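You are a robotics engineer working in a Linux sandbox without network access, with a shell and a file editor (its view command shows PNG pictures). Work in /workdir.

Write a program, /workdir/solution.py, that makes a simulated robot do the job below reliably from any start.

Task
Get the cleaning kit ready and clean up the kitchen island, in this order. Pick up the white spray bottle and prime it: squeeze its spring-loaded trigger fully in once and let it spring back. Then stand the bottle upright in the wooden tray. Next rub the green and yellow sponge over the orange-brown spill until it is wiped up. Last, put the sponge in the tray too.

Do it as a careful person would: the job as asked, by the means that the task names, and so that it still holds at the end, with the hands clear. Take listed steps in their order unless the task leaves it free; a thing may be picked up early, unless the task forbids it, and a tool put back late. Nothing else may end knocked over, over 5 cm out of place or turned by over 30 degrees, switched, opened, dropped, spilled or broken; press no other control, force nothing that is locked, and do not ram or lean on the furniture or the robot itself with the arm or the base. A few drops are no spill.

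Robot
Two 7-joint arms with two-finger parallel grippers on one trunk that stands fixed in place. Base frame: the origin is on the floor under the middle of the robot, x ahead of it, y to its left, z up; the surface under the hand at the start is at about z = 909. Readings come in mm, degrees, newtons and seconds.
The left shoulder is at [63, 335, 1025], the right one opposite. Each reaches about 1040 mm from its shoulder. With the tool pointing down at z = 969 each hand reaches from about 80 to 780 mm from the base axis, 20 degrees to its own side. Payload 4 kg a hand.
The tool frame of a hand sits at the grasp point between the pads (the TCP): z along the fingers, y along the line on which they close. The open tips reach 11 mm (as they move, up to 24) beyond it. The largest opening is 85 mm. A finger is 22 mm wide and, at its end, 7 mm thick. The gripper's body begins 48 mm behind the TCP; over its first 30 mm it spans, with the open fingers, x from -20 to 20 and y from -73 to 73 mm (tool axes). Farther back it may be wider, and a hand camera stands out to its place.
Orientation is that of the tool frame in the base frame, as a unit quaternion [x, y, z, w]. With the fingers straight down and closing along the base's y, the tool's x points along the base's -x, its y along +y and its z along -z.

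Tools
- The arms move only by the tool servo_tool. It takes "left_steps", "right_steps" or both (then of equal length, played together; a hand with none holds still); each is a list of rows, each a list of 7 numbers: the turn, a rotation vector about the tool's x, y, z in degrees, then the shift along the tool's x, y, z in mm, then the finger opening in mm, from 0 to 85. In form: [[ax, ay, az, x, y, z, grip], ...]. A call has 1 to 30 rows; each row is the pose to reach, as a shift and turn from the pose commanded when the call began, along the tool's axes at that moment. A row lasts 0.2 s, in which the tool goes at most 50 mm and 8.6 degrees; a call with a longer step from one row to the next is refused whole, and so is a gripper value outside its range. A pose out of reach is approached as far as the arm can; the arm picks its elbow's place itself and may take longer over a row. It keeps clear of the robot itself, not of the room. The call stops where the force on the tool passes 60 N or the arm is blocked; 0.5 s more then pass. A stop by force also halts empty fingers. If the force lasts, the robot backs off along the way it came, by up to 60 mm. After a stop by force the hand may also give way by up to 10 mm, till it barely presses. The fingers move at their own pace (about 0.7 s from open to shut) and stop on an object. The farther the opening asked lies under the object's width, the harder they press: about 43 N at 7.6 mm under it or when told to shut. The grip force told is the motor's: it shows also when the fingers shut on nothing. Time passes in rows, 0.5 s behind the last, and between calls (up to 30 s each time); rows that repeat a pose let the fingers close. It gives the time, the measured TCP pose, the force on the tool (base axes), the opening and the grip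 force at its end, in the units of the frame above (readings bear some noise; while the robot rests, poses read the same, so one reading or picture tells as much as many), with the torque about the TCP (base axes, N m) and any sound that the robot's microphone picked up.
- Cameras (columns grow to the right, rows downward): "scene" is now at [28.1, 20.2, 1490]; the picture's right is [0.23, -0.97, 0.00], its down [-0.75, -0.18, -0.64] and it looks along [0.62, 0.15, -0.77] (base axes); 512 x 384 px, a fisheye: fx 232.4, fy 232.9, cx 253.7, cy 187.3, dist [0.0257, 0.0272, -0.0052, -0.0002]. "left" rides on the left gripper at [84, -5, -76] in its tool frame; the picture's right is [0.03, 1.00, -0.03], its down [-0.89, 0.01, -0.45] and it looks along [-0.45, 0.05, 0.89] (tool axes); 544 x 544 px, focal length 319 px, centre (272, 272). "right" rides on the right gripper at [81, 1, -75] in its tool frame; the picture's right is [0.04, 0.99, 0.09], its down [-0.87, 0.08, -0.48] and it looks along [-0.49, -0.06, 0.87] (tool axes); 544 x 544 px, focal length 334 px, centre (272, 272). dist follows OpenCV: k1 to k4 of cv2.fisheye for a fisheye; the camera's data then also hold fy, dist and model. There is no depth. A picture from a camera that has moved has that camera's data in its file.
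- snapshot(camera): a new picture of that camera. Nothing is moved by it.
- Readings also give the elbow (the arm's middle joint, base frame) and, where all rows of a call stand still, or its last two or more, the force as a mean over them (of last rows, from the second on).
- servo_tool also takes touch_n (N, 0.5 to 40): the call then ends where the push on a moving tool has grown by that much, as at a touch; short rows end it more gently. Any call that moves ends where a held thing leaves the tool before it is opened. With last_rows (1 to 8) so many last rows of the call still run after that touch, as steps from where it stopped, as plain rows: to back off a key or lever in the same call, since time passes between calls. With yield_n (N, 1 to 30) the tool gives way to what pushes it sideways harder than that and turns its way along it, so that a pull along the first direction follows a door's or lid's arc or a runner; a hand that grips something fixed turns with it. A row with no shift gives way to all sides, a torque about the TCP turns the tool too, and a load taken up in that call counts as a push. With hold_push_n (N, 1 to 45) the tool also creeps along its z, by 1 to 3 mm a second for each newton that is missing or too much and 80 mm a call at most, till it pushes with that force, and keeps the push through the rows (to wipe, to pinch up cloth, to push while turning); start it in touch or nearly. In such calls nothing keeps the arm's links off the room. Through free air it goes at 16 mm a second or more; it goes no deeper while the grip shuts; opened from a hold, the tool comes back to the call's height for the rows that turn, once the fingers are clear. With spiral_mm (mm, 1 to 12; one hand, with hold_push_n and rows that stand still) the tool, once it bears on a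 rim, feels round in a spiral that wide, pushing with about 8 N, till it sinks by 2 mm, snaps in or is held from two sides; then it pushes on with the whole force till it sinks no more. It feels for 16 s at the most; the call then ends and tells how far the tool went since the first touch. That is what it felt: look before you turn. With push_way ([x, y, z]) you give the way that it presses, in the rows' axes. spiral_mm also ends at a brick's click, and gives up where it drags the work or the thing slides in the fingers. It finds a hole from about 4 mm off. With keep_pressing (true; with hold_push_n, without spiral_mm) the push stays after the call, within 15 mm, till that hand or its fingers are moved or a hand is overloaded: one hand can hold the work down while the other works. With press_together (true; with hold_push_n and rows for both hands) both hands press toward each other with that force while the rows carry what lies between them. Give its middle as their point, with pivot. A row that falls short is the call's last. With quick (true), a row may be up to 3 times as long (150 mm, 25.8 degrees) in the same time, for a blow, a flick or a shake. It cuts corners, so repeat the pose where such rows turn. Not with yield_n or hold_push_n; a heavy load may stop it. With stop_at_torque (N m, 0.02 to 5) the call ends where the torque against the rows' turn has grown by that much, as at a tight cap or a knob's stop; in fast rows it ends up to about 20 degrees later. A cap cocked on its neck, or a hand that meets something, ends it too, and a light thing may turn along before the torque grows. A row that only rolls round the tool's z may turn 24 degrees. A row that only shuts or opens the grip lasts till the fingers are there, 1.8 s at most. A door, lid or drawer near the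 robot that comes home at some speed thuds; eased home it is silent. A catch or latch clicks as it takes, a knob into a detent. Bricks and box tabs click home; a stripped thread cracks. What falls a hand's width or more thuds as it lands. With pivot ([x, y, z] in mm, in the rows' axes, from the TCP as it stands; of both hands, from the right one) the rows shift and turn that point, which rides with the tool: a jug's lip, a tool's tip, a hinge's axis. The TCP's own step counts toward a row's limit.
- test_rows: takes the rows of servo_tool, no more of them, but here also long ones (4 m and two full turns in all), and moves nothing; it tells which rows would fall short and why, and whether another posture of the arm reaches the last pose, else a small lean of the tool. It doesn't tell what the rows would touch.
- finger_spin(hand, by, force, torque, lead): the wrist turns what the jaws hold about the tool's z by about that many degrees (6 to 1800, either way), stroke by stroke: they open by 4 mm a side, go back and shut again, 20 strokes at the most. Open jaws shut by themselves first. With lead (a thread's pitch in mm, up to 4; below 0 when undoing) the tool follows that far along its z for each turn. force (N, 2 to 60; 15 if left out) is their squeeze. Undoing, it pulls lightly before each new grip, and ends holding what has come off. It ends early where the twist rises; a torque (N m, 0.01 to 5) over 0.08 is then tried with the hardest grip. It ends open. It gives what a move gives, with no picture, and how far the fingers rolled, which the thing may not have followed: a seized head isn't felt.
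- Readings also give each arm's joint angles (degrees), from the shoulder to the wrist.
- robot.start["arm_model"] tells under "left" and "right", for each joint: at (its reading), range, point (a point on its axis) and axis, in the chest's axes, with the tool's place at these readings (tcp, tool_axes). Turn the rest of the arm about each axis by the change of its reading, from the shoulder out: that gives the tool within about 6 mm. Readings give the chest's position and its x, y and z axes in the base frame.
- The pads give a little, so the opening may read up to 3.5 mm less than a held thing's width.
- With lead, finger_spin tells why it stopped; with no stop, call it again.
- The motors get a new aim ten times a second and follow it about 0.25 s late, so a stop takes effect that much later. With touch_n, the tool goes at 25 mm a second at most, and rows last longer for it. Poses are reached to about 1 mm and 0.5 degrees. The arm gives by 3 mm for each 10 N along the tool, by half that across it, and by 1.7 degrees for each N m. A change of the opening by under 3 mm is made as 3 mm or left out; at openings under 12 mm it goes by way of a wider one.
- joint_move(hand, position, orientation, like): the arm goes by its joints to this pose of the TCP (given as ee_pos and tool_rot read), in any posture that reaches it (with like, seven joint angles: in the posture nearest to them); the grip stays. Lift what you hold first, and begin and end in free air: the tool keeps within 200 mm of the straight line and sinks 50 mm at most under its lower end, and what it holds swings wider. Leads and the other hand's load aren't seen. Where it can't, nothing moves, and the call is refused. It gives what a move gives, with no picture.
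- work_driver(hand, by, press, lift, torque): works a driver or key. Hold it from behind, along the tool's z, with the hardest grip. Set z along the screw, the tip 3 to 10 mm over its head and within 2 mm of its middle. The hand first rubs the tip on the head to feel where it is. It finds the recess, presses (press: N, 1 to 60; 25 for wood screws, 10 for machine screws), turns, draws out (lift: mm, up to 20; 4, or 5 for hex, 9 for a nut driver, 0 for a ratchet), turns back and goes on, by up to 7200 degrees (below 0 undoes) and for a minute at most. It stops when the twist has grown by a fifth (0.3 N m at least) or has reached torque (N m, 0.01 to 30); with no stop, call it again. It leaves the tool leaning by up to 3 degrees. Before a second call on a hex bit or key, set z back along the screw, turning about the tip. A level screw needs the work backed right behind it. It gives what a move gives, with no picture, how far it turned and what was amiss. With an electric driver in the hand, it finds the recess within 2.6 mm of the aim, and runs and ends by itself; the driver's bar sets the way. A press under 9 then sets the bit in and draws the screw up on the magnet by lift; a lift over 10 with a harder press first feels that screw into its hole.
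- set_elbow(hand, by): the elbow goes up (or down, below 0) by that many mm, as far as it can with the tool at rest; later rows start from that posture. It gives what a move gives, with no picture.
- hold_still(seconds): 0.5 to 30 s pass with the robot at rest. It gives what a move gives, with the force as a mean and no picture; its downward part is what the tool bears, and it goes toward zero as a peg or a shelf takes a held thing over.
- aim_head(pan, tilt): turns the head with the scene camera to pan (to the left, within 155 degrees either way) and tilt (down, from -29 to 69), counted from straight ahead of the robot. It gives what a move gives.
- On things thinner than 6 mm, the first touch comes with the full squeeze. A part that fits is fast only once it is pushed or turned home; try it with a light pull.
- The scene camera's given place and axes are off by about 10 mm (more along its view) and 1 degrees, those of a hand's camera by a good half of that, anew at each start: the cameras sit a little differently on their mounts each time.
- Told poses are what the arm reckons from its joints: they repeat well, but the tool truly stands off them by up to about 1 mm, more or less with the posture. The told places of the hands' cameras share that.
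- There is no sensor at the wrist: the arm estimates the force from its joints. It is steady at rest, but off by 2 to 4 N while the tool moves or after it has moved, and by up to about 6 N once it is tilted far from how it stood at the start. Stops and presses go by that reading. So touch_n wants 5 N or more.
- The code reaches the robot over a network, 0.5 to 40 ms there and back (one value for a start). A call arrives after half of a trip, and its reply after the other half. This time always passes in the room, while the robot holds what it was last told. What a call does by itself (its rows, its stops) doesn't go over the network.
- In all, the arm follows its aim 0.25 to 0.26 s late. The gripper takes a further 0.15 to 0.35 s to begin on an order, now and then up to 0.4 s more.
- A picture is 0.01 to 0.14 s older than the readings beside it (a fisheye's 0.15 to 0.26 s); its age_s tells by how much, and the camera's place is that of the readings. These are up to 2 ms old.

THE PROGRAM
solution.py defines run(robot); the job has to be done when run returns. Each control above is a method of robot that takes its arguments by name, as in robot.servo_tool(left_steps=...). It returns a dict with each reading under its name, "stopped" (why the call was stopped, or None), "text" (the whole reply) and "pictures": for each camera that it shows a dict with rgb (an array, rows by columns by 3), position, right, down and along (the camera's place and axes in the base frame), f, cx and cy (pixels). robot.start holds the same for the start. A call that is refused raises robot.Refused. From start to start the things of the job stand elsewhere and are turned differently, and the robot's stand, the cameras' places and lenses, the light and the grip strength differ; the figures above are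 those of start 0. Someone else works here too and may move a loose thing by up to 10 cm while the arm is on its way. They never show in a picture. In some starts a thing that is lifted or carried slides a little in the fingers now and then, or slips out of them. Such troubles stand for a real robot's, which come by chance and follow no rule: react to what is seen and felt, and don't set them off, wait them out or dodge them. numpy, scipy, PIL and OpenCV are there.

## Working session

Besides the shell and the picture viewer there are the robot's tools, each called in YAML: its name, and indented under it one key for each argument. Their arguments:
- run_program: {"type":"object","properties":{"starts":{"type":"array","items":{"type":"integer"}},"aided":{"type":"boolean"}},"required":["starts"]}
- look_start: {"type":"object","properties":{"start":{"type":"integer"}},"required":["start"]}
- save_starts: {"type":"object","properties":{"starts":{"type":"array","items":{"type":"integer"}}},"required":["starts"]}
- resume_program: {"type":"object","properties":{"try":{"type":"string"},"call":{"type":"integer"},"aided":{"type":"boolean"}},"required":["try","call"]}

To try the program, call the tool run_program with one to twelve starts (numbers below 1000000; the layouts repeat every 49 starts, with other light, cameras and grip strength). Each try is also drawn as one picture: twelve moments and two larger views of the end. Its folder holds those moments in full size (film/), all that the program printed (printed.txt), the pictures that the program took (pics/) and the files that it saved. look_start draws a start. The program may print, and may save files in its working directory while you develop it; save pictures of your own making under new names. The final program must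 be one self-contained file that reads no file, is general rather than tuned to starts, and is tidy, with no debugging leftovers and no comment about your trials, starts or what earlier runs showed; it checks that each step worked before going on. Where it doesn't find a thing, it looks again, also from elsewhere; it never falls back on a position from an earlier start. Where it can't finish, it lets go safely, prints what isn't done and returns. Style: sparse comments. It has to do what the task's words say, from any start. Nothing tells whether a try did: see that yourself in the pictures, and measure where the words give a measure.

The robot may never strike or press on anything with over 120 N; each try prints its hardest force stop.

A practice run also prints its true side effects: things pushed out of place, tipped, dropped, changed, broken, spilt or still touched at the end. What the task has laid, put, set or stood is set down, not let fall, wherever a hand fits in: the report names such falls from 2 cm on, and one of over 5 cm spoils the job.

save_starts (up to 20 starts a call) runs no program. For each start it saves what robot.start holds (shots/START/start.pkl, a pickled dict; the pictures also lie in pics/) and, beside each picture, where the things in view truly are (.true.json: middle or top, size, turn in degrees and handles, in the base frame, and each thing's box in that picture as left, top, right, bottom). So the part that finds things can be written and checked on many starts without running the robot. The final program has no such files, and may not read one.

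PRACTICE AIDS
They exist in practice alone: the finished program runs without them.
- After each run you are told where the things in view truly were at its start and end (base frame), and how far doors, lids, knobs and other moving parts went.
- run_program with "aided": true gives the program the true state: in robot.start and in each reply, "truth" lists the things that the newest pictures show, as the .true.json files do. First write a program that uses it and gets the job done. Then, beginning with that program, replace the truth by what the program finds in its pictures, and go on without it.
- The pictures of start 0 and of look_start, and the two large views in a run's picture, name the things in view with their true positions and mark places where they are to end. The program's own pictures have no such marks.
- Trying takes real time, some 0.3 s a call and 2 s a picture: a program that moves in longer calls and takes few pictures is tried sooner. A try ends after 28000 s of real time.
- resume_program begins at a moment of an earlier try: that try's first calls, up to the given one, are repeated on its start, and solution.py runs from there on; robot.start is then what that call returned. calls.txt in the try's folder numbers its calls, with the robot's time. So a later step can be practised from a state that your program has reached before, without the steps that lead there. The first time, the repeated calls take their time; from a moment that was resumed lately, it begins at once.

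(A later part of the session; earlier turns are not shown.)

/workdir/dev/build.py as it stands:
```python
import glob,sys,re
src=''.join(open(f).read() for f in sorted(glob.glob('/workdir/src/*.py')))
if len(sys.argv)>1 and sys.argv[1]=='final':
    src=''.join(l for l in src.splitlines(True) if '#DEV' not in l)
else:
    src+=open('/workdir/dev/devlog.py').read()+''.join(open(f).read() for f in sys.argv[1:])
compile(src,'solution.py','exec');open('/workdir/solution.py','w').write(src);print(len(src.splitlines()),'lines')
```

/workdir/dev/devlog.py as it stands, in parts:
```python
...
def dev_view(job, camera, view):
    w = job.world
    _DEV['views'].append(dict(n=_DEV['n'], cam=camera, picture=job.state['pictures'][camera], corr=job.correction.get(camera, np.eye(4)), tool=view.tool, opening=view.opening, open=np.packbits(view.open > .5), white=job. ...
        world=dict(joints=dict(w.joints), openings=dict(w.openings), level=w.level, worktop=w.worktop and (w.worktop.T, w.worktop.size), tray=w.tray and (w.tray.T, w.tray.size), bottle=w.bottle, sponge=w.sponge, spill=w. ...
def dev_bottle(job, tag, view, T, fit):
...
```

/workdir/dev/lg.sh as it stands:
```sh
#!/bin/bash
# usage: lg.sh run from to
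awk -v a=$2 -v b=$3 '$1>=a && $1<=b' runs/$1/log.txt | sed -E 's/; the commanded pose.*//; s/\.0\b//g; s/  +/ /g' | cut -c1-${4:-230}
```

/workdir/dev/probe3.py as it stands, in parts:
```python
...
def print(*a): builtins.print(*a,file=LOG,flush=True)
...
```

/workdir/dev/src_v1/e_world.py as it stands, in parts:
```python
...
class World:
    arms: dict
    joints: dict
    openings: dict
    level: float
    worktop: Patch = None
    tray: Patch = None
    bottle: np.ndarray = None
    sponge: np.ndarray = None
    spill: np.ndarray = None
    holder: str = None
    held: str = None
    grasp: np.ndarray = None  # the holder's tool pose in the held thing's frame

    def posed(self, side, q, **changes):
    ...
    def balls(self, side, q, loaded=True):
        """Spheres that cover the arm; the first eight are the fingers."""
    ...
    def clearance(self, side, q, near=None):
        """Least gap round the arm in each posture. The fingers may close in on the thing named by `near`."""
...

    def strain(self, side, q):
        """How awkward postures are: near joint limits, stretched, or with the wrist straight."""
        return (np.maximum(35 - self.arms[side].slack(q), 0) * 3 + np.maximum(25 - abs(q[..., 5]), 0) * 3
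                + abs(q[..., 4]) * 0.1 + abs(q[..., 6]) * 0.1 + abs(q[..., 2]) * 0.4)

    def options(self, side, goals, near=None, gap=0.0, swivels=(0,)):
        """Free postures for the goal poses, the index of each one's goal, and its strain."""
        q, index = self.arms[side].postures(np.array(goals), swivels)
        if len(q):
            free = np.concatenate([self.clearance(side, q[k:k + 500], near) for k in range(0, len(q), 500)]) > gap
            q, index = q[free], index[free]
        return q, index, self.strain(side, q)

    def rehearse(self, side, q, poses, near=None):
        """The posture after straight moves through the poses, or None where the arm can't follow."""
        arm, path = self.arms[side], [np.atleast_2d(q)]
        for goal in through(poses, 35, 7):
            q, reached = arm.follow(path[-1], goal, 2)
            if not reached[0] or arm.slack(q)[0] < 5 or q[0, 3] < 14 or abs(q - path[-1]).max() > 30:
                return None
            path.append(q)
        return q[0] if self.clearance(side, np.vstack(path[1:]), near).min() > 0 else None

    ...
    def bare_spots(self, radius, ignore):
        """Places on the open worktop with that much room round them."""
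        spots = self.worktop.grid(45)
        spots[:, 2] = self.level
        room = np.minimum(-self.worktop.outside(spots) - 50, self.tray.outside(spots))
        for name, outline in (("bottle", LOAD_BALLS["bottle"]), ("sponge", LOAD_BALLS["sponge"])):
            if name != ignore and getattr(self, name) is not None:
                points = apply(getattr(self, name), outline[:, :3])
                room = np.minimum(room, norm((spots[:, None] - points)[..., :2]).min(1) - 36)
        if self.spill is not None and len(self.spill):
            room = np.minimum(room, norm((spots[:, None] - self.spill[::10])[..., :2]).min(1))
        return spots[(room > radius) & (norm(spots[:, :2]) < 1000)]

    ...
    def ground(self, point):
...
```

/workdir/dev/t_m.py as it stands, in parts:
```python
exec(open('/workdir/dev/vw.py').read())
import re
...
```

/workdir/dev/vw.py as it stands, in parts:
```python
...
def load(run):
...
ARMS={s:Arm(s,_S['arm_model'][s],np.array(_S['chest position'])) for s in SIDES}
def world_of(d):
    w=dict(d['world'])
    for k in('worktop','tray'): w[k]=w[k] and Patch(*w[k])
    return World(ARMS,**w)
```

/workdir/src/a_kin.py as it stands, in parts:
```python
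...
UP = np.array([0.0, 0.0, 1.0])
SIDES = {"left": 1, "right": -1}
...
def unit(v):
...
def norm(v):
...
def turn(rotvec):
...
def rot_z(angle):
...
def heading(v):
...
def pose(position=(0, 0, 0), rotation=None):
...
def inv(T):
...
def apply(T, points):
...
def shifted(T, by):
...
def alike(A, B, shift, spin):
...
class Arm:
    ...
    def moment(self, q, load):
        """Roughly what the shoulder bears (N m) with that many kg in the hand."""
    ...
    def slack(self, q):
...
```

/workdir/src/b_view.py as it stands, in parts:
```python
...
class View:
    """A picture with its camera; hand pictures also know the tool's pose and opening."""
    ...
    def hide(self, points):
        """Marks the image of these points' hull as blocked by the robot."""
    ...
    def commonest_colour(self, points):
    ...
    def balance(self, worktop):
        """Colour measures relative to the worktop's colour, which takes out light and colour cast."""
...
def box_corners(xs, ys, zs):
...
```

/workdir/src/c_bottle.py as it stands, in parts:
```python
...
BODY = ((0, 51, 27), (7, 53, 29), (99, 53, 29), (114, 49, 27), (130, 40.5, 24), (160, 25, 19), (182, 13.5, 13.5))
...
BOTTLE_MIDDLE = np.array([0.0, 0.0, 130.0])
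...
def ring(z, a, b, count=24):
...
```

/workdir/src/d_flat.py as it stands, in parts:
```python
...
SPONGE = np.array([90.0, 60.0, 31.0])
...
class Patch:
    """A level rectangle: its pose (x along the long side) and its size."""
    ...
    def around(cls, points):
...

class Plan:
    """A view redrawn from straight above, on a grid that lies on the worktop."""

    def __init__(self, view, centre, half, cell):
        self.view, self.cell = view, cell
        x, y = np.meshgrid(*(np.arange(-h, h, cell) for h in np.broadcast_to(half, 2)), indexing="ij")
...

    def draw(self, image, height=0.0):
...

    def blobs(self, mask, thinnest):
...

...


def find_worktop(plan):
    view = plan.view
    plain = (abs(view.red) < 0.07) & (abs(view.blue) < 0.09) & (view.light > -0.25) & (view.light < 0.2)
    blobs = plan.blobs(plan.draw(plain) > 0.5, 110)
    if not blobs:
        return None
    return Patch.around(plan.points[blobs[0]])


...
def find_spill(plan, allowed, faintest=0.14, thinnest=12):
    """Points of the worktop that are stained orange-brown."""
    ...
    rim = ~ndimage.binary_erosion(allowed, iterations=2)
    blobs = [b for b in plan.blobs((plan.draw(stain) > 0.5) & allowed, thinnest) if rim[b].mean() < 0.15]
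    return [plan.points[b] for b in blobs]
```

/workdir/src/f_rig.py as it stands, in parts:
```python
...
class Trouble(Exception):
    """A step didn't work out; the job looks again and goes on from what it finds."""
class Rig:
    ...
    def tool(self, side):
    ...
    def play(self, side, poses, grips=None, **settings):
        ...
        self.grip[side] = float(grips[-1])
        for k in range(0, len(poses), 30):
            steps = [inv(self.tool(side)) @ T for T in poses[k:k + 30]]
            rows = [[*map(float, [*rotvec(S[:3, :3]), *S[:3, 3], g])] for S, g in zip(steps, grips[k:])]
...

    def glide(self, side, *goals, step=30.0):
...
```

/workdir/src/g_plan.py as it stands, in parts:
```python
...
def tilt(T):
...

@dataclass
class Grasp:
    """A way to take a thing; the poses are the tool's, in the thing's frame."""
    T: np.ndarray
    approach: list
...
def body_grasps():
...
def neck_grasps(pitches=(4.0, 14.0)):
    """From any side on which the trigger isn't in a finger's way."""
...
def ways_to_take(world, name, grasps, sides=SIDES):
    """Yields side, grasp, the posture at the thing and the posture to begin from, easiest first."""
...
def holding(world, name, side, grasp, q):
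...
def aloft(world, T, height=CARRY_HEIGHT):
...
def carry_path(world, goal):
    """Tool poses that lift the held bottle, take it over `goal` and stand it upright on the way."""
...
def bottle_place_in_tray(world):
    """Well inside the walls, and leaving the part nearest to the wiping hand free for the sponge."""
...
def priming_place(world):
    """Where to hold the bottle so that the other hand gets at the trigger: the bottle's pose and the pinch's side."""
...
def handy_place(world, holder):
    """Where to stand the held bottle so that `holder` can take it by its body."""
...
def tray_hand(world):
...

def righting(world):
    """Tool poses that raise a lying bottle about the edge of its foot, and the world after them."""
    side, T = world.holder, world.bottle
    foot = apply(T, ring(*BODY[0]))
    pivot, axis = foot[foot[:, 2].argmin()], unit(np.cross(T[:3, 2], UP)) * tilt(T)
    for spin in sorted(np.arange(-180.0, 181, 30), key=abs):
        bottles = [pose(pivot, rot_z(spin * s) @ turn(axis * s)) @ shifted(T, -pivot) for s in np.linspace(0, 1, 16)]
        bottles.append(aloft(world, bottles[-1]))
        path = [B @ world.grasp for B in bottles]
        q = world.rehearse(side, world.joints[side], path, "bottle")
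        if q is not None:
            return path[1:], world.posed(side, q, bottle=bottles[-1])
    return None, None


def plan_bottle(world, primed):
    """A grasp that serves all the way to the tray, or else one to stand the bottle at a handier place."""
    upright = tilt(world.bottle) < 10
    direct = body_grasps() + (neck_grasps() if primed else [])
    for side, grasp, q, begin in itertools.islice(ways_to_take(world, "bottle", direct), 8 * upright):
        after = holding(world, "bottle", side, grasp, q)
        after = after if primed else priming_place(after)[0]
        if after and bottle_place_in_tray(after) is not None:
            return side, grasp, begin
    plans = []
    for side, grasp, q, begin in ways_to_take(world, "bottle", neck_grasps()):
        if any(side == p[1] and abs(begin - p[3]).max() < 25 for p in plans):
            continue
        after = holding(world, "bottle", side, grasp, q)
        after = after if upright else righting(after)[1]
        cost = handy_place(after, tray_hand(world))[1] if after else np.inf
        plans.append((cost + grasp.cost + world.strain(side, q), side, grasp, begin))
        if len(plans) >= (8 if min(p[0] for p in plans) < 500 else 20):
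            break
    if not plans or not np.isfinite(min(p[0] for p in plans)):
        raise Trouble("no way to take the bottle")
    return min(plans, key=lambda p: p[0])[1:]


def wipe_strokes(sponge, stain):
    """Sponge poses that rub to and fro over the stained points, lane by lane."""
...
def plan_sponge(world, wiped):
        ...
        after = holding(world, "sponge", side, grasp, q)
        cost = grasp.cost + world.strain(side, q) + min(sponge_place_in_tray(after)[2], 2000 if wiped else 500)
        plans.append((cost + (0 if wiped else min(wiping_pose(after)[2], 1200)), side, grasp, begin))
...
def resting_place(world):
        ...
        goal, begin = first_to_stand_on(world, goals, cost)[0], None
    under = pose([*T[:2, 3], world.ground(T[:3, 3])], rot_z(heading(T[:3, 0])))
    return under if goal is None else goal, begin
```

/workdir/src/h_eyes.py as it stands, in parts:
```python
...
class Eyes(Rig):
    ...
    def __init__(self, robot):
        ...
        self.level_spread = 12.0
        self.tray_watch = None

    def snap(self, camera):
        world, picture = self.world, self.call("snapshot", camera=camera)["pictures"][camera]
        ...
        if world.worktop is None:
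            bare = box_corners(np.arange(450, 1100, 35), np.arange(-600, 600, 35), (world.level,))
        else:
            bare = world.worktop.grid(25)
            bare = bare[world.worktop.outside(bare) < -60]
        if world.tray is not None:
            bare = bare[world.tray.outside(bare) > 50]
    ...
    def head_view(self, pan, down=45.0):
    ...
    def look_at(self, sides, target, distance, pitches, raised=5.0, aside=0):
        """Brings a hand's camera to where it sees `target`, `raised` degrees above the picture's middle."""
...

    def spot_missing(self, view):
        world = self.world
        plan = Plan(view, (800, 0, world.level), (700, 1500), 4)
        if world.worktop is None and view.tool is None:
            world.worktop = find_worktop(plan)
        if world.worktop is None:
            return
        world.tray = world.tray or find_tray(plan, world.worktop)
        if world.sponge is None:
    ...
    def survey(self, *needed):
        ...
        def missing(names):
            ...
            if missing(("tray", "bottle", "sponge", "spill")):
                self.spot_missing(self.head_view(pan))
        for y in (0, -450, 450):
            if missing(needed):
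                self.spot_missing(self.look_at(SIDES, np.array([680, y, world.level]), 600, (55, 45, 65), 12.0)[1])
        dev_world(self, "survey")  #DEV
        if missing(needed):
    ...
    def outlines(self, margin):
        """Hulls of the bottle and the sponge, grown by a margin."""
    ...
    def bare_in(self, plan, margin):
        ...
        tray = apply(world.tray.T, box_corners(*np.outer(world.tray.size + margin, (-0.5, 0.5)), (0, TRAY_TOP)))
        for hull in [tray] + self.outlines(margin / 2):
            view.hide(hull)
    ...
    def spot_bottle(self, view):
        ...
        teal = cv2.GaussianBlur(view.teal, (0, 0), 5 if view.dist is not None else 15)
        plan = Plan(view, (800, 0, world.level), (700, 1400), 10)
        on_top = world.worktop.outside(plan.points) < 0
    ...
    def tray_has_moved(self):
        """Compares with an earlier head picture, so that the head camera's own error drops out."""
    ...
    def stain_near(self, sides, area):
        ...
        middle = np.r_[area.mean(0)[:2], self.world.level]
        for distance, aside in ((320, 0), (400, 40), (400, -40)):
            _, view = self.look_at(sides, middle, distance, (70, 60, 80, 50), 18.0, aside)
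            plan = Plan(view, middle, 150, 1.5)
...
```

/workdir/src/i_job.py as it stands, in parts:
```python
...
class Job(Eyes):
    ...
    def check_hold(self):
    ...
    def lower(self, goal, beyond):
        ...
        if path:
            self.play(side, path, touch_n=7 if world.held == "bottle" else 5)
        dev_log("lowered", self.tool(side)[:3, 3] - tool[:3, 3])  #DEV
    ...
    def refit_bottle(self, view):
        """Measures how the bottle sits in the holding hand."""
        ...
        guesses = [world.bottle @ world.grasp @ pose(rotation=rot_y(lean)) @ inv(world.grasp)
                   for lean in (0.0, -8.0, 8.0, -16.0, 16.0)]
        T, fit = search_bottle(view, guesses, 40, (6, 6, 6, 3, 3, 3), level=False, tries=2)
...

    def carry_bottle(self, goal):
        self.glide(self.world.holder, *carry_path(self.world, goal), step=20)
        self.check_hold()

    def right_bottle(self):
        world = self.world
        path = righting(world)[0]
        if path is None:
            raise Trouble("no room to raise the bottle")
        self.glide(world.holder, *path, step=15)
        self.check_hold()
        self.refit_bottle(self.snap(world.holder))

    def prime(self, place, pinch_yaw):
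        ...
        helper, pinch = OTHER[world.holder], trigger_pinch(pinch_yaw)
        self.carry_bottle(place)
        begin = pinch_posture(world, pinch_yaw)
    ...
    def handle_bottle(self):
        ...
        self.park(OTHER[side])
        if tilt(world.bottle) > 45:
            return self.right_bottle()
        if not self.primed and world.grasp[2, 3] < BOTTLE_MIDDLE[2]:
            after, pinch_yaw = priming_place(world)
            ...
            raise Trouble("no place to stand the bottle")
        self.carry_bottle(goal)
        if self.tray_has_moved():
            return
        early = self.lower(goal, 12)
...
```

run_program:
  starts: [1,2,3,4,6,7]
  aided: true

```text
start 1: the program ran to its end; ended at 102 s after 52 calls; force stops 0; side effects: spray cleaner is still touched; sponge was laid on the spill, not wiped over it; picture: runs/010_start1/film.png
truly, at the start (base frame, mm): spray bottle middle [766.0, -5.0, 1050.0], turned 65.0 degrees; sponge middle [496.0, -294.0, 931.0]
truly, at the end (base frame, mm): spray bottle middle [859.0, 36.0, 1051.0], turned 65.0 degrees; spray bottle trigger middle [848.0, 3.0, 1142.0], turned to -0.0 degrees (shut 0.0, open 20.0); serving tray top [680.0, 382.0, 923.0], turned -82.0 degrees; sponge middle [496.0, -294.0, 931.0]; middle island unit drawer middle [623.0, -22.0, 792.0], slid to 0.0 (shut 0.0, open 475.0); wooden tray middle [680.0, 382.0, 938.0], turned -82.0 degrees
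truly, parts that move: spray bottle trigger turns from 0 (shut) to 20 (open) degrees: -0 at the start, -0 to -0 on the way, -0 at the end; middle island unit drawer slides from 0 (shut) to 475 (open) mm: 0 at the start, 0 to 0 on the way, 0 at the end; near island unit drawer slides from 0 (shut) to 475 (open) mm: 0 at the start, 0 to 0 on the way, 0 at the end

start 2: the program ran to its end; ended at 128 s after 61 calls; force stops 0; side effects: spray cleaner is still touched; sponge was laid on the spill, not wiped over it; picture: runs/010_start2/film.png
truly, at the start (base frame, mm): spray bottle middle [648.0, -101.0, 1036.0], turned -28.0 degrees; spray bottle trigger middle [615.0, -83.0, 1126.0], turned to -0.0 degrees (shut 0.0, open 20.0); sponge middle [430.0, -49.0, 917.0]
truly, at the end (base frame, mm): spray bottle middle [803.0, -213.0, 1038.0], turned -28.0 degrees; spray bottle trigger middle [774.0, -199.0, 1130.0], turned to -0.0 degrees (shut 0.0, open 20.0); serving tray top [837.0, 491.0, 910.0], turned 0.0 degrees; sponge middle [430.0, -49.0, 917.0]; middle island unit drawer middle [614.0, 36.0, 778.0], slid to 0.0 (shut 0.0, open 475.0); far island unit drawer middle [619.0, -519.0, 778.0], slid to 0.0 (shut 0.0, open 475.0)
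truly, parts that move: spray bottle trigger turns from 0 (shut) to 20 (open) degrees: -0 at the start, -0 to -0 on the way, -0 at the end; middle island unit drawer slides from 0 (shut) to 475 (open) mm: 0 at the start, 0 to 0 on the way, 0 at the end; near island unit drawer slides from 0 (shut) to 475 (open) mm: 0 at the start, 0 to 0 on the way, 0 at the end; far island unit drawer slides from 0 (shut) to 475 (open) mm: 0 at the start, 0 to 0 on the way, 0 at the end

start 3: the program ran to its end; ended at 107 s after 52 calls; force stops 0; side effects: spray cleaner is still touched; sponge was laid on the spill, not wiped over it; picture: runs/010_start3/film.png
truly, at the start (base frame, mm): spray bottle middle [813.0, -17.0, 1039.0], turned -89.0 degrees; spray bottle trigger middle [813.0, 19.0, 1129.0], turned to -0.0 degrees (shut 0.0, open 20.0); serving tray top [500.0, 264.0, 913.0], turned -124.0 degrees; sponge middle [716.0, -152.0, 920.0]; wooden tray middle [500.0, 264.0, 929.0], turned -124.0 degrees
truly, at the end (base frame, mm): spray bottle middle [869.0, -44.0, 1040.0], turned -89.0 degrees; spray bottle trigger middle [872.0, -11.0, 1132.0], turned to -0.0 degrees (shut 0.0, open 20.0); sponge middle [716.0, -152.0, 920.0]
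truly, parts that move: spray bottle trigger turns from 0 (shut) to 20 (open) degrees: -0 at the start, -0 to -0 on the way, -0 at the end; far island unit drawer slides from 0 (shut) to 475 (open) mm: 0 at the start, 0 to 0 on the way, 0 at the end

start 4: the program ran to its end; ended at 110 s after 55 calls; force stops 0; side effects: spray cleaner is still touched; sponge was laid on the spill, not wiped over it; picture: runs/010_start4/film.png
truly, at the start (base frame, mm): spray bottle middle [733.0, 1.0, 1039.0], turned 160.0 degrees; sponge middle [484.0, 52.0, 920.0]
truly, at the end (base frame, mm): spray bottle middle [896.0, -79.0, 1040.0], turned 160.0 degrees; serving tray top [837.0, 616.0, 914.0], turned 11.0 degrees; sponge middle [484.0, 52.0, 920.0]; middle island unit drawer middle [608.0, 58.0, 782.0], slid to 0.0 (shut 0.0, open 475.0)
truly, parts that move: far island unit drawer slides from 0 (shut) to 475 (open) mm: 0 at the start, 0 to 0 on the way, 0 at the end; middle island unit drawer slides from 0 (shut) to 475 (open) mm: 0 at the start, 0 to 0 on the way, 0 at the end; spray bottle trigger turns from 0 (shut) to 20 (open) degrees: -0 at the start, -0 to -0 on the way, -0 at the end; near island unit drawer slides from 0 (shut) to 475 (open) mm: 0 at the start, 0 to 0 on the way, 0 at the end

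start 6: the program ran to its end; ended at 110 s after 56 calls; force stops 0; side effects: spray cleaner is still touched; sponge was laid on the spill, not wiped over it; picture: runs/010_start6/film.png
truly, at the start (base frame, mm): spray bottle middle [728.0, -35.0, 1042.0], turned 36.0 degrees; spray bottle trigger middle [699.0, -56.0, 1132.0], turned to -0.0 degrees (shut 0.0, open 20.0); serving tray top [643.0, 562.0, 916.0], turned 122.0 degrees; sponge middle [495.0, -55.0, 924.0]
truly, at the end (base frame, mm): spray bottle middle [903.0, 42.0, 1044.0], turned 35.0 degrees; spray bottle trigger middle [877.0, 21.0, 1135.0], turned to -0.0 degrees (shut 0.0, open 20.0); serving tray top [643.0, 562.0, 916.0], turned 122.0 degrees; sponge middle [495.0, -55.0, 924.0]; middle island unit drawer middle [673.0, 99.0, 785.0], slid to 0.0 (shut 0.0, open 475.0)
truly, parts that move: spray bottle trigger turns from 0 (shut) to 20 (open) degrees: -0 at the start, -0 to -0 on the way, -0 at the end; middle island unit drawer slides from 0 (shut) to 475 (open) mm: 0 at the start, 0 to 0 on the way, 0 at the end; near island unit drawer slides from 0 (shut) to 475 (open) mm: 0 at the start, 0 to 0 on the way, 0 at the end; far island unit drawer slides from 0 (shut) to 475 (open) mm: 0 at the start, 0 to 0 on the way, 0 at the end

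start 7: the program ran to its end; ended at 119 s after 59 calls; force stops 0; side effects: spray cleaner is still touched; sponge was laid on the spill, not wiped over it; picture: runs/010_start7/film.png
truly, at the start (base frame, mm): spray bottle middle [819.0, -33.0, 1049.0], turned 168.0 degrees; sponge middle [598.0, -48.0, 930.0]
truly, at the end (base frame, mm): spray bottle middle [902.0, -74.0, 1050.0], turned 169.0 degrees; serving tray top [751.0, 489.0, 923.0], turned -46.0 degrees; sponge middle [598.0, -48.0, 930.0]; middle island unit drawer middle [646.0, -36.0, 792.0], slid to 0.0 (shut 0.0, open 475.0)
truly, parts that move: middle island unit drawer slides from 0 (shut) to 475 (open) mm: 0 at the start, 0 to 0 on the way, 0 at the end; spray bottle trigger turns from 0 (shut) to 20 (open) degrees: -0 at the start, -0 to -0 on the way, -0 at the end; near island unit drawer slides from 0 (shut) to 475 (open) mm: 0 at the start, 0 to 0 on the way, 0 at the end
```

```bash
cd /workdir && for d in runs/010_*; do echo $d; grep SAG $d/log.txt | awk '{printf "%s/%s/%s  ", $4,$5,$6}'; echo; done
```

```text
runs/010_start1
32.93/-0.40/-9.40  33.43/1.90/-8.40  33.91/-0.20/-9.30  34.41/-0.30/-7.90  34.92/-0.20/-8.30  35.47/-6.40/-5.70  36.10/-37.30/-6.00  
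runs/010_start2
28.40/0.30/-9.60  30.27/0.30/-10.40  32.11/0.20/-9.10  32.55/0.20/-10.80  33.01/-0.60/-10.60  33.46/1.00/-8.60  33.93/0.40/-10.40  34.39/-0.40/-10.00  34.88/0.00/-10.20  35.51/-43.50/-8.40  
runs/010_start3
32.81/-0.30/-6.30  33.32/0.50/-6.20  33.82/0.10/-6.30  34.35/-0.70/-5.90  34.86/-2.40/-7.00  35.79/-40.50/-4.70  
runs/010_start4
28.75/1.00/-7.70  30.67/-0.40/-6.60  32.56/-0.30/-7.40  33.04/-0.10/-7.80  33.50/-0.30/-7.80  33.99/0.40/-8.10  34.45/-0.30/-7.60  34.94/-0.60/-6.80  35.65/-41.40/-3.50  
runs/010_start6
28.41/-0.50/-8.30  30.28/1.10/-8.50  32.13/-0.10/-8.20  32.60/-0.40/-7.40  33.05/0.30/-8.10  33.52/0.00/-8.10  33.98/0.50/-7.90  34.47/0.50/-8.00  34.93/-2.30/-7.30  35.60/-41.90/-7.00  
runs/010_start7
31.75/1.00/-8.60  32.23/-0.40/-8.80  32.69/-0.40/-7.20  33.18/0.50/-9.10  33.65/-0.90/-7.70  34.11/0.30/-7.60  34.59/0.30/-9.10  35.04/-2.50/-8.80  35.76/-40.90/-6.40  
```

```bash
cd /workdir && grep -h -B1 lowered runs/009_start[1368]/log.txt | sed -E 's/q \[[^]]*\]//; s/: the force.*//' | cut -c1-150 | grep -v '^--' | tail -16; grep -h "tray watch" runs/009_*/log.txt | awk '{printf "%s %s %s; ", $5,$6,$7}'; python3 - <<'E'
def sub(f,a,b):
    s=open(f).read(); assert s.count(a)==1,(f,a,s.count(a)); open(f,'w').write(s.replace(a,b))
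# worktop as a convex outline
sub('src/d_flat.py','''class Plan:''','''class Outline:
    """A level convex polygon round some points."""

    def __init__(self, points):
        self.corners = cv2.approxPolyDP(cv2.convexHull(np.float32(points[:, :2])), 8, True)[:, 0]
        self.normals = unit((np.roll(self.corners, -1, 0) - self.corners)[:, ::-1] * [1, -1])

    def outside(self, points):
        return (points[..., :2] @ self.normals.T - (self.corners * self.normals).sum(1)).max(-1)

    def grid(self, step, level, margin):
        xs, ys = (np.arange(low, high, step) for low, high in zip(self.corners.min(0), self.corners.max(0)))
        points = box_corners(xs, ys, (level,))
        return points[self.outside(points) < -margin]


class Plan:''')
sub('src/d_flat.py','''    blobs = plan.blobs(plan.draw(plain) > 0.5, 110)
    if not blobs:
        return None
    return Patch.around(plan.points[blobs[0]])''','''    blobs = plan.blobs((plan.draw(plain) > 0.5) & (norm(plan.points[..., :2]) < 1800), 110)
    return Outline(plan.points[blobs[0]]) if blobs and blobs[0].sum() * plan.cell ** 2 > 4e5 else None''')
sub('src/d_flat.py','''    blobs = [b for b in plan.blobs((plan.draw(stain) > 0.5) & allowed, thinnest) if rim[b].mean() < 0.15]
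    return [plan.points[b] for b in blobs]''','''    blobs = [plan.points[b] for b in plan.blobs((plan.draw(stain) > 0.5) & allowed, thinnest) if rim[b].mean() < 0.15]
    return [points for points in blobs if np.ptp(points, axis=0).max() < 220]''')
sub('src/e_world.py','worktop: Patch = None','worktop: Outline = None')
sub('src/e_world.py','''        spots = self.worktop.grid(45)
        spots[:, 2] = self.level
        room = np.minimum(-self.worktop.outside(spots) - 50, self.tray.outside(spots))
''','''        spots = self.worktop.grid(45, self.level, radius + 50)
        room = self.tray.outside(spots)
''')
sub('src/e_world.py','''    def strain(self, side, q):
        """How awkward postures are: near joint limits, stretched, or with the wrist straight."""
        return (np.maximum(35 - self.arms[side].slack(q), 0) * 3 + np.maximum(25 - abs(q[..., 5]), 0) * 3
                + abs(q[..., 4]) * 0.1 + abs(q[..., 6]) * 0.1 + abs(q[..., 2]) * 0.4)
''','''    def overload(self, side, q):
        """By how much (N m) the shoulder would be overtaxed: far out it can't hold the full bottle up."""
        return self.arms[side].moment(q, BOTTLE_MASS * (self.holder == side and self.held == "bottle")) - MOST_MOMENT

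    def strain(self, side, q):
        """How awkward postures are: near joint limits, stretched, heavily loaded, or with the wrist straight."""
        q = np.atleast_2d(q)
        return (np.maximum(35 - self.arms[side].slack(q), 0) * 3 + np.maximum(25 - abs(q[:, 5]), 0) * 3
                + np.maximum(self.overload(side, q) + 2, 0) * 20 + abs(q[:, [2, 4, 6]]) @ [0.4, 0.1, 0.1])
''')
sub('src/e_world.py','''            q, index = q[free], index[free]''','''            free &= self.overload(side, q) < 0
            q, index = q[free], index[free]''')
sub('src/e_world.py','''        return q[0] if self.clearance(side, np.vstack(path[1:]), near).min() > 0 else None''','''        path = np.vstack(path[1:])
        bearable = near is not None or self.overload(side, path).max() < 0.3
        return q[0] if bearable and self.clearance(side, path, near).min() > 0 else None''')
sub('src/e_world.py','''

@dataclass
class World:''','''BOTTLE_MASS, MOST_MOMENT = 0.8, 34.0


@dataclass
class World:''')
sub('src/f_rig.py','''        for k in range(0, len(poses), 30):
            steps = [inv(self.tool(side)) @ T for T in poses[k:k + 30]]''','''        for k in range(0, len(poses), 30):
            steps = inv(poses[k - 1] if k else self.tool(side)) @ np.array(poses[k:k + 30])''')
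sub('src/h_eyes.py','''            bare = box_corners(np.arange(450, 1100, 35), np.arange(-600, 600, 35), (world.level,))
        else:
            bare = world.worktop.grid(25)
            bare = bare[world.worktop.outside(bare) < -60]
''','''            bare = box_corners(np.arange(450, 1100, 35), np.arange(-500, 500, 35), (world.level,)) @ rot_z(-self.ahead)
        else:
            bare = world.worktop.grid(30, world.level, 60)
''')
sub('src/h_eyes.py','''        self.tray_watch = None
''','''        self.tray_watch = None
        self.ahead = 0.6 * robot.start["head pan, tilt"][0]
''')
sub('src/h_eyes.py','''        plan = Plan(view, (800, 0, world.level), (700, 1500), 4)
        if world.worktop is None and view.tool is None:
            world.worktop = find_worktop(plan)
        if world.worktop is None:
            return
''','''        world.worktop = world.worktop or find_worktop(Plan(view, (700, 0, world.level), (1100, 1800), 6))
        if world.worktop is None:
            return
        plan = self.whole_plan(view, 4)
''')
sub('src/h_eyes.py','''    def spot_missing(self, view):''','''    def whole_plan(self, view, cell):
        low, high = self.world.worktop.corners.min(0), self.world.worktop.corners.max(0)
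        return Plan(view, (*(low + high) / 2, self.world.level), (high - low) / 2 + 20, cell)

    def spot_missing(self, view):''')
sub('src/h_eyes.py','''plan = Plan(view, (800, 0, world.level), (700, 1400), 10)''','''plan = self.whole_plan(view, 10)''')
sub('src/h_eyes.py','''                self.spot_missing(self.head_view(pan))
        for y in (0, -450, 450):
            if missing(needed):
                self.spot_missing(self.look_at(SIDES, np.array([680, y, world.level]), 600, (55, 45, 65), 12.0)[1])
''','''                self.spot_missing(self.head_view(self.ahead + pan))
        for pan in (0, -35, 35):
            if missing(needed) and world.worktop is not None:
                target = rot_z(self.ahead + pan) @ [720, 0, world.level]
                self.spot_missing(self.look_at(SIDES, target, 600, (55, 45, 65), 12.0)[1])
''')
sub('src/h_eyes.py','''        for distance, aside in ((320, 0), (400, 40), (400, -40)):
            _, view = self.look_at(sides, middle, distance, (70, 60, 80, 50), 18.0, aside)''','''        for distance, aside in ((350, 0), (430, 40), (430, -40)):
            _, view = self.look_at(sides, middle, distance, (70, 60, 80, 50), 27.0 if self.world.holder else 12.0, aside)''')
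sub('src/h_eyes.py','''self.outlines(margin / 2)''','''self.outlines(margin / 3)''')
s=open('src/g_plan.py').read()
s=s.replace("world.strain(side, q), side, grasp, begin))","world.strain(side, q)[0], side, grasp, begin))").replace("grasp.cost + world.strain(side, q) +","grasp.cost + world.strain(side, q)[0] +")
a=s.index('def righting(world)');b=s.index('def wipe_strokes')
s=s[:a]+'''def righting(world):
    """Tool poses that raise a lying bottle about the edge of its foot, and the world after them."""
    side, T = world.holder, world.bottle
    foot = apply(T, ring(*BODY[0]))
    pivot, axis = foot[foot[:, 2].argmin()], unit(np.cross(T[:3, 2], UP)) * tilt(T)
    for spin in sorted(np.arange(-180.0, 181, 30), key=abs):
        bottles = [pose(pivot, rot_z(spin * s) @ turn(axis * s)) @ shifted(T, -pivot) for s in np.linspace(0, 1, 16)]
        path = [B @ world.grasp for B in bottles]
        q = world.rehearse(side, world.joints[side], path, "bottle")
        if q is not None:
            return path[1:], world.posed(side, q, bottle=bottles[-1])
    return None, None


def hauling(world):
    """Tool poses that slide the held bottle nearer until the arm can lift it, and the world after them."""
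    side, T = world.holder, world.bottle
    inward = unit((world.arms[side].shoulder - T[:3, 3]) * [1, 1, 0])
    for length, swerve in itertools.product(np.arange(20.0, 221, 20), (0.0, -35.0, 35.0)):
        goal = shifted(T, rot_z(swerve) @ inward * length + 3 * UP)
        foot = apply(goal, ring(*BODY[1]))
        if abs(world.tray.outside(foot) + 8).min() < 16 or world.ground(goal[:3, 3]) != world.ground(T[:3, 3]):
            continue
        if world.sponge is not None and Patch(world.sponge, SPONGE[:2]).outside(foot).min() < 8:
            continue
        q = world.rehearse(side, world.joints[side], [T @ world.grasp, goal @ world.grasp], "bottle")
        if q is not None and world.overload(side, q)[0] < -0.3:
            return [goal @ world.grasp], world.posed(side, q, bottle=goal)
    return None, None


def before_lifting(world):
    """What has to be done with the held bottle before it can be carried, if anything."""
    if tilt(world.bottle) > 45:
        return righting
    return hauling if world.overload(world.holder, world.joints[world.holder])[0] > 0.3 else None


def ready_to_lift(world):
    while world and before_lifting(world):
        world = before_lifting(world)(world)[1]
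    return world


def plan_bottle(world, primed):
    """A grasp that serves all the way to the tray, or else one to stand the bottle at a handier place."""
    direct = body_grasps() + (neck_grasps() if primed else [])
    for side, grasp, q, begin in itertools.islice(ways_to_take(world, "bottle", direct), 8 * (tilt(world.bottle) < 10)):
        after = ready_to_lift(holding(world, "bottle", side, grasp, q))
        after = after if primed or not after else priming_place(after)[0]
        if after and bottle_place_in_tray(after) is not None:
            return side, grasp, begin
    plans = []
    for side, grasp, q, begin in ways_to_take(world, "bottle", neck_grasps()):
        if any(side == p[1] and abs(begin - p[3]).max() < 25 for p in plans):
            continue
        taken = holding(world, "bottle", side, grasp, q)
        after = ready_to_lift(taken)
        cost = handy_place(after, tray_hand(world))[1] if after else np.inf
        plans.append((cost + grasp.cost + taken.strain(side, q)[0] + 100 * (after is not taken), side, grasp, begin))
        if len(plans) >= (8 if min(p[0] for p in plans) < 500 else 20):
            break
    if not plans or not np.isfinite(min(p[0] for p in plans)):
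        raise Trouble("no way to take the bottle")
    return min(plans, key=lambda p: p[0])[1:]


'''+s[b:]
s=s.replace('''    under = pose([*T[:2, 3], world.ground(T[:3, 3])], rot_z(heading(T[:3, 0])))
''','''    if goal is None and world.worktop.outside(T[:3, 3]) > -60:
        raise Trouble(f"no safe place for the {world.held}")
    under = pose([*T[:2, 3], world.ground(T[:3, 3])], rot_z(heading(T[:3, 0])))
''')
open('src/g_plan.py','w').write(s)
sub('src/i_job.py','''    def right_bottle(self):
        world = self.world
        path = righting(world)[0]
        if path is None:
            raise Trouble("no room to raise the bottle")
        self.glide(world.holder, *path, step=15)
        self.check_hold()
        self.refit_bottle(self.snap(world.holder))
''','''    def by_the_neck(self):
        return self.world.grasp[2, 3] > BOTTLE_MIDDLE[2]
''')
sub('src/i_job.py','''    def carry_bottle(self, goal):
        self.glide(self.world.holder, *carry_path(self.world, goal), step=20)
        self.check_hold()
''','''    def move_bottle(self, path, step=20):
        if path is None:
            raise Trouble("no room to lift the bottle")
        self.glide(self.world.holder, *path, step=step)
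        self.check_hold()
        if self.by_the_neck():
            self.refit_bottle(self.snap(self.world.holder))
''')
sub('src/i_job.py','''        if tilt(world.bottle) > 45:
            return self.right_bottle()
        if not self.primed and world.grasp[2, 3] < BOTTLE_MIDDLE[2]:''','''        if before_lifting(world):
            return self.move_bottle(before_lifting(world)(world)[0], step=10)
        if not self.primed and not self.by_the_neck():''')
sub('src/i_job.py','''        self.carry_bottle(goal)
        if self.tray_has_moved():
            return''','''        self.move_bottle(carry_path(world, goal))
        if not alike(world.bottle, aloft(world, goal), 20, 5) or self.tray_has_moved():
            return''')
sub('src/i_job.py','''            self.carry_bottle(goal)
''','''            self.move_bottle(carry_path(world, goal))
''')
sub('src/i_job.py','''self.carry_bottle(place)''','''self.move_bottle(carry_path(world, place))''')
sub('src/i_job.py','''(0.0, -8.0, 8.0, -16.0, 16.0)''','''np.arange(-28.0, 29, 7)''')
sub('dev/devlog.py',"w.worktop and (w.worktop.T, w.worktop.size)","w.worktop and w.worktop.corners")
sub('dev/vw.py',"for k in('worktop','tray'): w[k]=w[k] and Patch(*w[k])","w['tray']=w['tray'] and Patch(*w['tray']);t=w['worktop']\n    w['worktop']=None if t is None else Outline(Patch(*t).grid(20) if isinstance(t,tuple) else t)")
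E
python3 dev/build.py; cat dev/tab.py; ls shots/5 shots/5/pics; python3 -c "
import json;print(json.load(open('shots/5/pics/000_scene.true.json')))"
```

```text
 42    95   . servo l [653.1 25.0 1093.6]  w 30.40 39.60 F [4.7 -0.4 -7.4] {'touch_n': 7} !! stopped in row 22 (left hand)
 42    95 lowered [-0.4 -0.4 1.9]
 75   170   . servo l [560.6 343.0 999.7]  w 56.30 38.90 F [5.2 -1.2 -7.5] {'touch_n': 7} !! stopped in row 17 (left hand)
 75   170 lowered [0.9 -0.3 6.9]
104   238   . servo r [407.2 193.6 949.0]  w 42.00 7.00 F [1.3 -0.6 1.8] {'touch_n': 5} !! stopped in row 25 (right hand)
104   238 lowered [-0.1 0.3 0.3]
 55   116   . servo r [639.3 -17.4 972.3]  w 56.80 35.60 F [-2.2 -1.2 -4.9] {'touch_n': 7} !! stopped in row 23 (right hand)
 55   116 lowered [0.2 -0.2 0.8]
 76   169   . servo l [555.6 619.0 1106.6]  w 30.40 35.60 F [0.7 0.8 -1.7] {'touch_n': 7} !! stopped in row 21 (left hand)
 76   169 lowered [0.9 -0.5 1.0]
109   247   . servo l [732.9 470.4 954.2]  w 41.60 6.10 F [1.9 2.4 2.9] {'touch_n': 5} !! stopped in row 25 (left hand)
109   247 lowered [0.4 0.2 3.0]
 64   136   . servo l [755.6 605.2 1001.4]  w 56.40 39.90 F [0.5 1.4 -4.3] {'touch_n': 7} !! stopped in row 22 (left hand)
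 64   136 lowered [0.9 0.2 -0.5]
101   219   . servo l [671.4 454.6 956.1]  w 41.20 6.50 F [0.3 -1.5 1.6] {'touch_n': 5} !! stopped in row 25 (left hand)
101   219 lowered [0.5 0.0 2.2]
[0.0 -4.0] 0.00; [0.0 -4.0] -2.00; [0.0 0.0] -2.00; [0.0 4.0] 0.00; [0.0 4.0] 0.00; [0.0 0.0] 0.00; [0.0 0.0] 0.00; [4.0 4.0] 0.00; [0.0 0.0] 0.00; [0.0 0.0] 0.00; [-4.0 -4.0] 0.00; [0.0 -4.0] 0.00; [0.0 0.0] 0.00; [-4.0 0.0] 0.00; [0.0 0.0] 0.00; [0.0 0.0] 0.00; [0.0 4.0] 0.00; [0.0 0.0] 0.00; [0.0 0.0] 0.00; [0.0 4.0] 0.00; [0.0 0.0] 0.00; 1938 lines
import json,pickle,glob,os,numpy as np
for i in sorted(int(x) for x in os.listdir('shots')):
    T={}
    for f in glob.glob(f'shots/{i}/pics/*.true.json'):
        for t in json.load(open(f))['things']: T[t['name']]=t
    d=pickle.load(open(f'shots/{i}/start.pkl','rb'))
    b=T.get('spray bottle',{});tr=T.get('wooden tray',{});s=T.get('sponge',{});g=T.get('spray bottle trigger',{})
    I=lambda v:None if v is None else [int(x) for x in v]
    rel=None
    if b and g:
        a=np.radians(b['yaw']);R=np.array([[np.cos(a),np.sin(a),0],[-np.sin(a),np.cos(a),0],[0,0,1]])
        o=np.array(b['centre'][:2]+[b['foot_top_z'][0]])
        rel=[I(np.round(R@(np.array(p)-o))) for p in (g['pivot'],g['handles'][0])]
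    print(i,'B',I(b.get('centre')),I(b.get('size')),b.get('yaw'),I(b.get('foot_top_z')),rel,'T',I(tr.get('centre')),I(tr.get('size')),tr.get('yaw'),'S',I(s.get('centre')),s.get('top_z'), set(T)-{'spray bottle','wooden tray','sponge','spray bottle trigger','serving tray'} or '')
for i in sorted(int(x) for x in os.listdir('shots')):
    d=pickle.load(open(f'shots/{i}/start.pkl','rb'))
    print(i,I(d['left_ee_pos']),d['left_tool_rot'],I(d['right_ee_pos']),d['right_tool_rot'],I(d['chest position']),d['head pan, tilt'],I(d['pictures']['scene']['position']),[int(d['pictures'][c]['f']) for c in ('scene','left','right')])
shots/5:
pics
start.pkl

shots/5/pics:
000_left.json
000_left.png
000_left.true.json
000_right.json
000_right.png
000_right.true.json
000_scene.json
000_scene.png
000_scene.true.json
{'time_s': 0.0, 'things': [{'name': 'spray bottle', 'centre': [454.0, -867.0, 1041.0], 'size': [111.0, 58.0, 270.0], 'yaw': 85.0, 'tilt': 0, 'foot_top_z': [906.0, 1176.0], 'box': [309, 179, 333, 235]}, {'name': 'serving tray', 'top': [923.0, -544.0, 916.0], 'size': [382.0, 231.0], 'yaw': -122.0}, {'name': 'sponge', 'centre': [459.0, -492.0, 923.0], 'corners': [[405.0, -498.0, 936.0], [444.0, -544.0, 910.0], [512.0, -485.0, 910.0], [473.0, -440.0, 924.0]], 'top_z': 938.0, 'box': [249, 257, 275, 274]}]}
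```

```bash
cd /workdir && nproc; dev/lg.sh 009_start3 70 80 170; sed -i 's/touch_n=7 if world.held == "bottle" else 5/touch_n=12 if world.held == "bottle" else 6/' src/i_job.py; cat > dev/mk_layouts.py <<'E'
exec(open('/workdir/dev/vw.py').read())
import json
L={}
for i in range(49):
    T={}
    for f in glob.glob(f'shots/{i}/pics/*.true.json'):
        for t in json.load(open(f))['things']: T[t['name']]=t
    d=pickle.load(open(f'shots/{i}/start.pkl','rb'))
    tr=T.get('serving tray');b=T.get('spray bottle');s=T.get('sponge')
    if not(tr and b and s): print(i,'missing',list(T)); continue
    level=b['foot_top_z'][0]
    w=World(ARMS,{h:np.array(d[h+'_joint angles']) for h in SIDES},{h:85. for h in SIDES},level)
    v=View(d['pictures']['scene']);circle=ring(0,1,1,12)@v.T[:3,:3].T
    for h in SIDES:
        c,r=w.balls(h,w.joints[h])
        for cc,rr in zip(list(c[0])+[ARMS[h].shoulder-UP*k for k in (0,100,200)],list(r)+[70]*3):
            if (cc-v.eye)@v.T[:3,2]>20: v.hide(cc+rr*1.2*circle)
    v.balance(v.commonest_colour(box_corners(np.arange(450,1100,35),np.arange(-500,500,35),(level,))@rot_z(-.6*d['head pan, tilt'][0])))
    p=Plan(v,(700,0,level),(1100,1800),6)
    plain=(abs(v.red)<.07)&(abs(v.blue)<.09)&(v.light>-.25)&(v.light<.2)
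    bl=p.blobs(p.draw(plain)>.5,110)
    top=Outline(np.vstack([p.points[x] for x in bl if x.sum()*36>5e4]))
    tray=Patch(pose([*tr['top'][:2],level],rot_z(tr['yaw'])),np.array(tr['size'])+32)
    pl=Plan(v,(700,-300,level),500,4)
    sp=find_spill(pl,(top.outside(pl.points)<-40)&(tray.outside(pl.points)>70),thinnest=30)
    c=np.array(s['corners']);e=max([c[1]-c[0],c[2]-c[1]],key=lambda x:norm(x[:2]))
    sc=sp[0].mean(0) if sp else np.array([600,-280,level])
    L[i]=dict(level=level,top=top.corners,tray=(tray.T,tray.size),bottle=pose([*b['centre'][:2],level],rot_z(b['yaw'])),sponge=pose([*s['centre'][:2],level],rot_z(heading(e))),spill=sc+np.vstack([ring(0,r,r,40) for r in (48,30)]))
    print(i,len(sp),sc[:2],np.array([top.outside(x) for x in (np.zeros(3),L[i]['sponge'][:3,3],L[i]['bottle'][:3,3],sc)]),end=' | ')
pickle.dump(L,open('dev/layouts.pkl','wb'))
E
python3 dev/mk_layouts.py
```

```text
2
 70 155 . joint r [575.6 -767 1343.2] q [-39, 8, 0, 90, 41, 1, -28] w 85.00 0.10 F [2.1 -1.3 -2.9] 
 71 159 . joint r [198.2 -705.5 1293.1] q [-65, -10, 3, 80, 1, 74, -1] w 85.00 0.10 F [3.5 3 -1.6] 
 72 165 . servo l [559.9 341.9 1064.8] q [-53, 34, -21, 105, 110, -72, -43] w 56.30 38.60 F [3.2 1.8 -11.9] 
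 74 166 tray watch [4 4] 0.00
 74 166 load true-assumed [1.2 3 -4.6] yaw 1.16 tilt 2 
 75 170 . servo l [560.6 343 999.7] q [-52, 42, -20, 108, 109, -68, -33] w 56.30 38.90 F [5.2 -1.2 -7.5] {'touch_n': 7} !! stopped in row 17 (left hand): the force on the
 75 170 lowered [0.9 -0.3 6.9]
 76 172 . servo l [560.3 344.1 999.7] q [-52, 42, -20, 108, 109, -68, -33] w 85.00 0.10 F [4.6 -1.3 -3.7] 
 77 175 . servo l [500.5 439.1 1088.8] q [-63, 33, -16, 99, 119, -87, -46] w 85.00 0.00 F [3 -1.4 -4.4] 
 77 175 STEP take_bottle
 78 177 . joint l [380.8 478.5 1142] q [-73, 12, 1, 114, 119, -95, -49] w 85.00 0.00 F [2.5 1.5 -2.6] 
 79 177 bottle study [568 333.6 912.7] 121.94 0.02 fit 0.83 err [0.4 -1.5 -0.5 0.9 0 0]
 79 177 STEP take_sponge
 80 182 . joint l [297.6 911.6 1380.8] q [-64, 1, 8, 97, 62, -10, -27] w 85.00 0.00 F [4 1 -0.6] 
0 1 [ 468. -198.] [ 188.4 -156.7 -561.8 -262.7] | 1 missing ['spray bottle', 'sponge']
2 missing ['spray bottle', 'spray bottle trigger', 'sponge']
3 1 [ 453.1 -248. ] [ 174.9 -427.8 -329.1 -264.7] | 4 missing ['spray bottle', 'sponge']
5 1 [ 320.6 -684.9] [ 448.  -224.8 -348.7 -269.7] | 6 0 [ 600. -280.] [ 409.2  -76.2 -309.9 -154.6] | 7 missing ['spray bottle', 'sponge']
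8 1 [ 643.  -211.2] [ 347.4  -55.5 -127.9 -294.8] | 9 1 [ 432.8 -301.9] [ 168.3 -183.9 -239.8 -226.1] | 10 0 [ 600. -280.] [ 403.4 -247.3 -458.  -180.4] | 11 0 [ 600. -280.] [ 413.4 -313.6 -432.4 -177.6] | 12 missing ['spray bottle', 'spray bottle trigger', 'sponge', 'wooden tray']
13 missing ['spray bottle', 'sponge']
14 0 [ 600. -280.] [ 422.1  -75.1 -400.2 -208.1] | 15 1 [ 417.6 -296.6] [ 154.  -145.7 -686.1 -273.4] | 16 missing ['spray bottle', 'sponge']
17 1 [ 466.5 -253.3] [ 196.1 -409.3 -340.1 -254.3] | 18 missing ['spray bottle', 'spray bottle trigger', 'sponge', 'far island unit drawer', 'middle island unit drawer']
19 1 [ 636. -310.] [ 397.8  -64.6 -186.4 -266.1] | 20 0 [ 600. -280.] [ 363.6 -235.7 -353.5 -216.5] | 21 missing ['spray bottle', 'sponge']
22 missing ['spray bottle', 'spray bottle trigger', 'sponge']
23 1 [ 656.3 -295.5] [ 391.8 -105.5 -289.3 -260.1] | 24 0 [ 600. -280.] [ 413.9 -183.1 -443.4 -180.8] | 25 missing ['spray bottle', 'sponge']
26 1 [ 500.1 -338.7] [ 202.4 -223.3 -434.1 -273.7] | 27 1 [ 665.  -155.1] [ 374.6  -67.  -213.5 -275.3] | 28 missing ['spray bottle', 'sponge']
29 1 [ 418.8 -312.1] [ 154.3 -466.9 -283.7 -274.8] | 30 0 [ 600. -280.] [ 376.6 -168.9 -327.7 -191. ] | 31 1 [ 412.6 -302.3] [ 164.8 -384.7 -210.4 -262.9] | 32 1 [ 658. -172.] [ 383.3  -83.6 -166.9 -274. ] | 33 1 [ 678.5 -202.6] [ 390.4  -33.3 -213.1 -265.1] | 34 1 [ 638.  -334.6] [ 401.5  -43.6 -405.9 -269.2] | 35 1 [ 454.5 -264.7] [ 169.6 -258.7 -417.9 -276.7] | 36 missing ['spray bottle', 'sponge']
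37 missing ['spray bottle', 'spray bottle trigger', 'sponge']
38 1 [ 616.8 -287.3] [ 369.4 -185.1 -229.3 -268.7] | 39 1 [ 641.9 -133.9] [ 361.1 -106.3 -261.9 -260.5] | 40 1 [ 496.9 -367.8] [ 234.   -60.9 -425.3 -265.6] | 41 1 [ 650. -204.] [ 379.3 -116.7 -472.3 -258.3] | 42 missing ['spray bottle', 'sponge']
43 0 [ 600. -280.] [ 432.9 -156.1 -460.7 -157.1] | 44 missing ['spray bottle', 'spray bottle trigger', 'sponge']
45 1 [ 609.1 -305.4] [ 372.6 -151.5 -402.7 -265.4] | 46 1 [ 587.9 -306.4] [ 355.2  -64.  -412.1 -265.1] | 47 1 [ 701.3 -285.1] [ 443.5  -97.7 -284.5 -277.2] | 48 1 [ 687.7 -256. ] [ 440.4 -175.2 -294.6 -267.2] | 
```

```bash
cd /workdir && python3 dev/build.py; cat > dev/sum.py <<'E'
import sys,glob,re
for pre in sys.argv[1:]:
  for f in sorted(glob.glob(f'/workdir/runs/{pre}*/log.txt'),key=lambda f:int(re.search(r'start(\d+)',f)[1])):
    t=open(f).read();g=lambda p:re.findall(p,t)
    fits=lambda k:min([float(x) for x in g(r'bottle '+k+r'.* fit (\S+)')] or [9])
    print(f.split('/')[3],'fit',fits('study'),fits('approach'),fits('refit'),'low',' '.join(x for x in g(r'lowered \[\S+ \S+ (\S+)\]')),'trig',*[f'{a[0]}{b}/{c}' for a,b,c in g(r'trigger (True|False) (\S+)\.00 (\S+)\.00')],'stain',*[f'{a}:{b}' for a,b in g(r'stain (\d+) (\S+)')][:5],'cal',*g(r'calibrated .*\] (\S+)'),'T',len(g('TROUBLE')),'PRED',len(g('PRED')),'SLID'*('SLID' in t),*set(g(r'heard: (?!click)(\w+ ?\w*)')))
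E
```

```text
1938 lines
```

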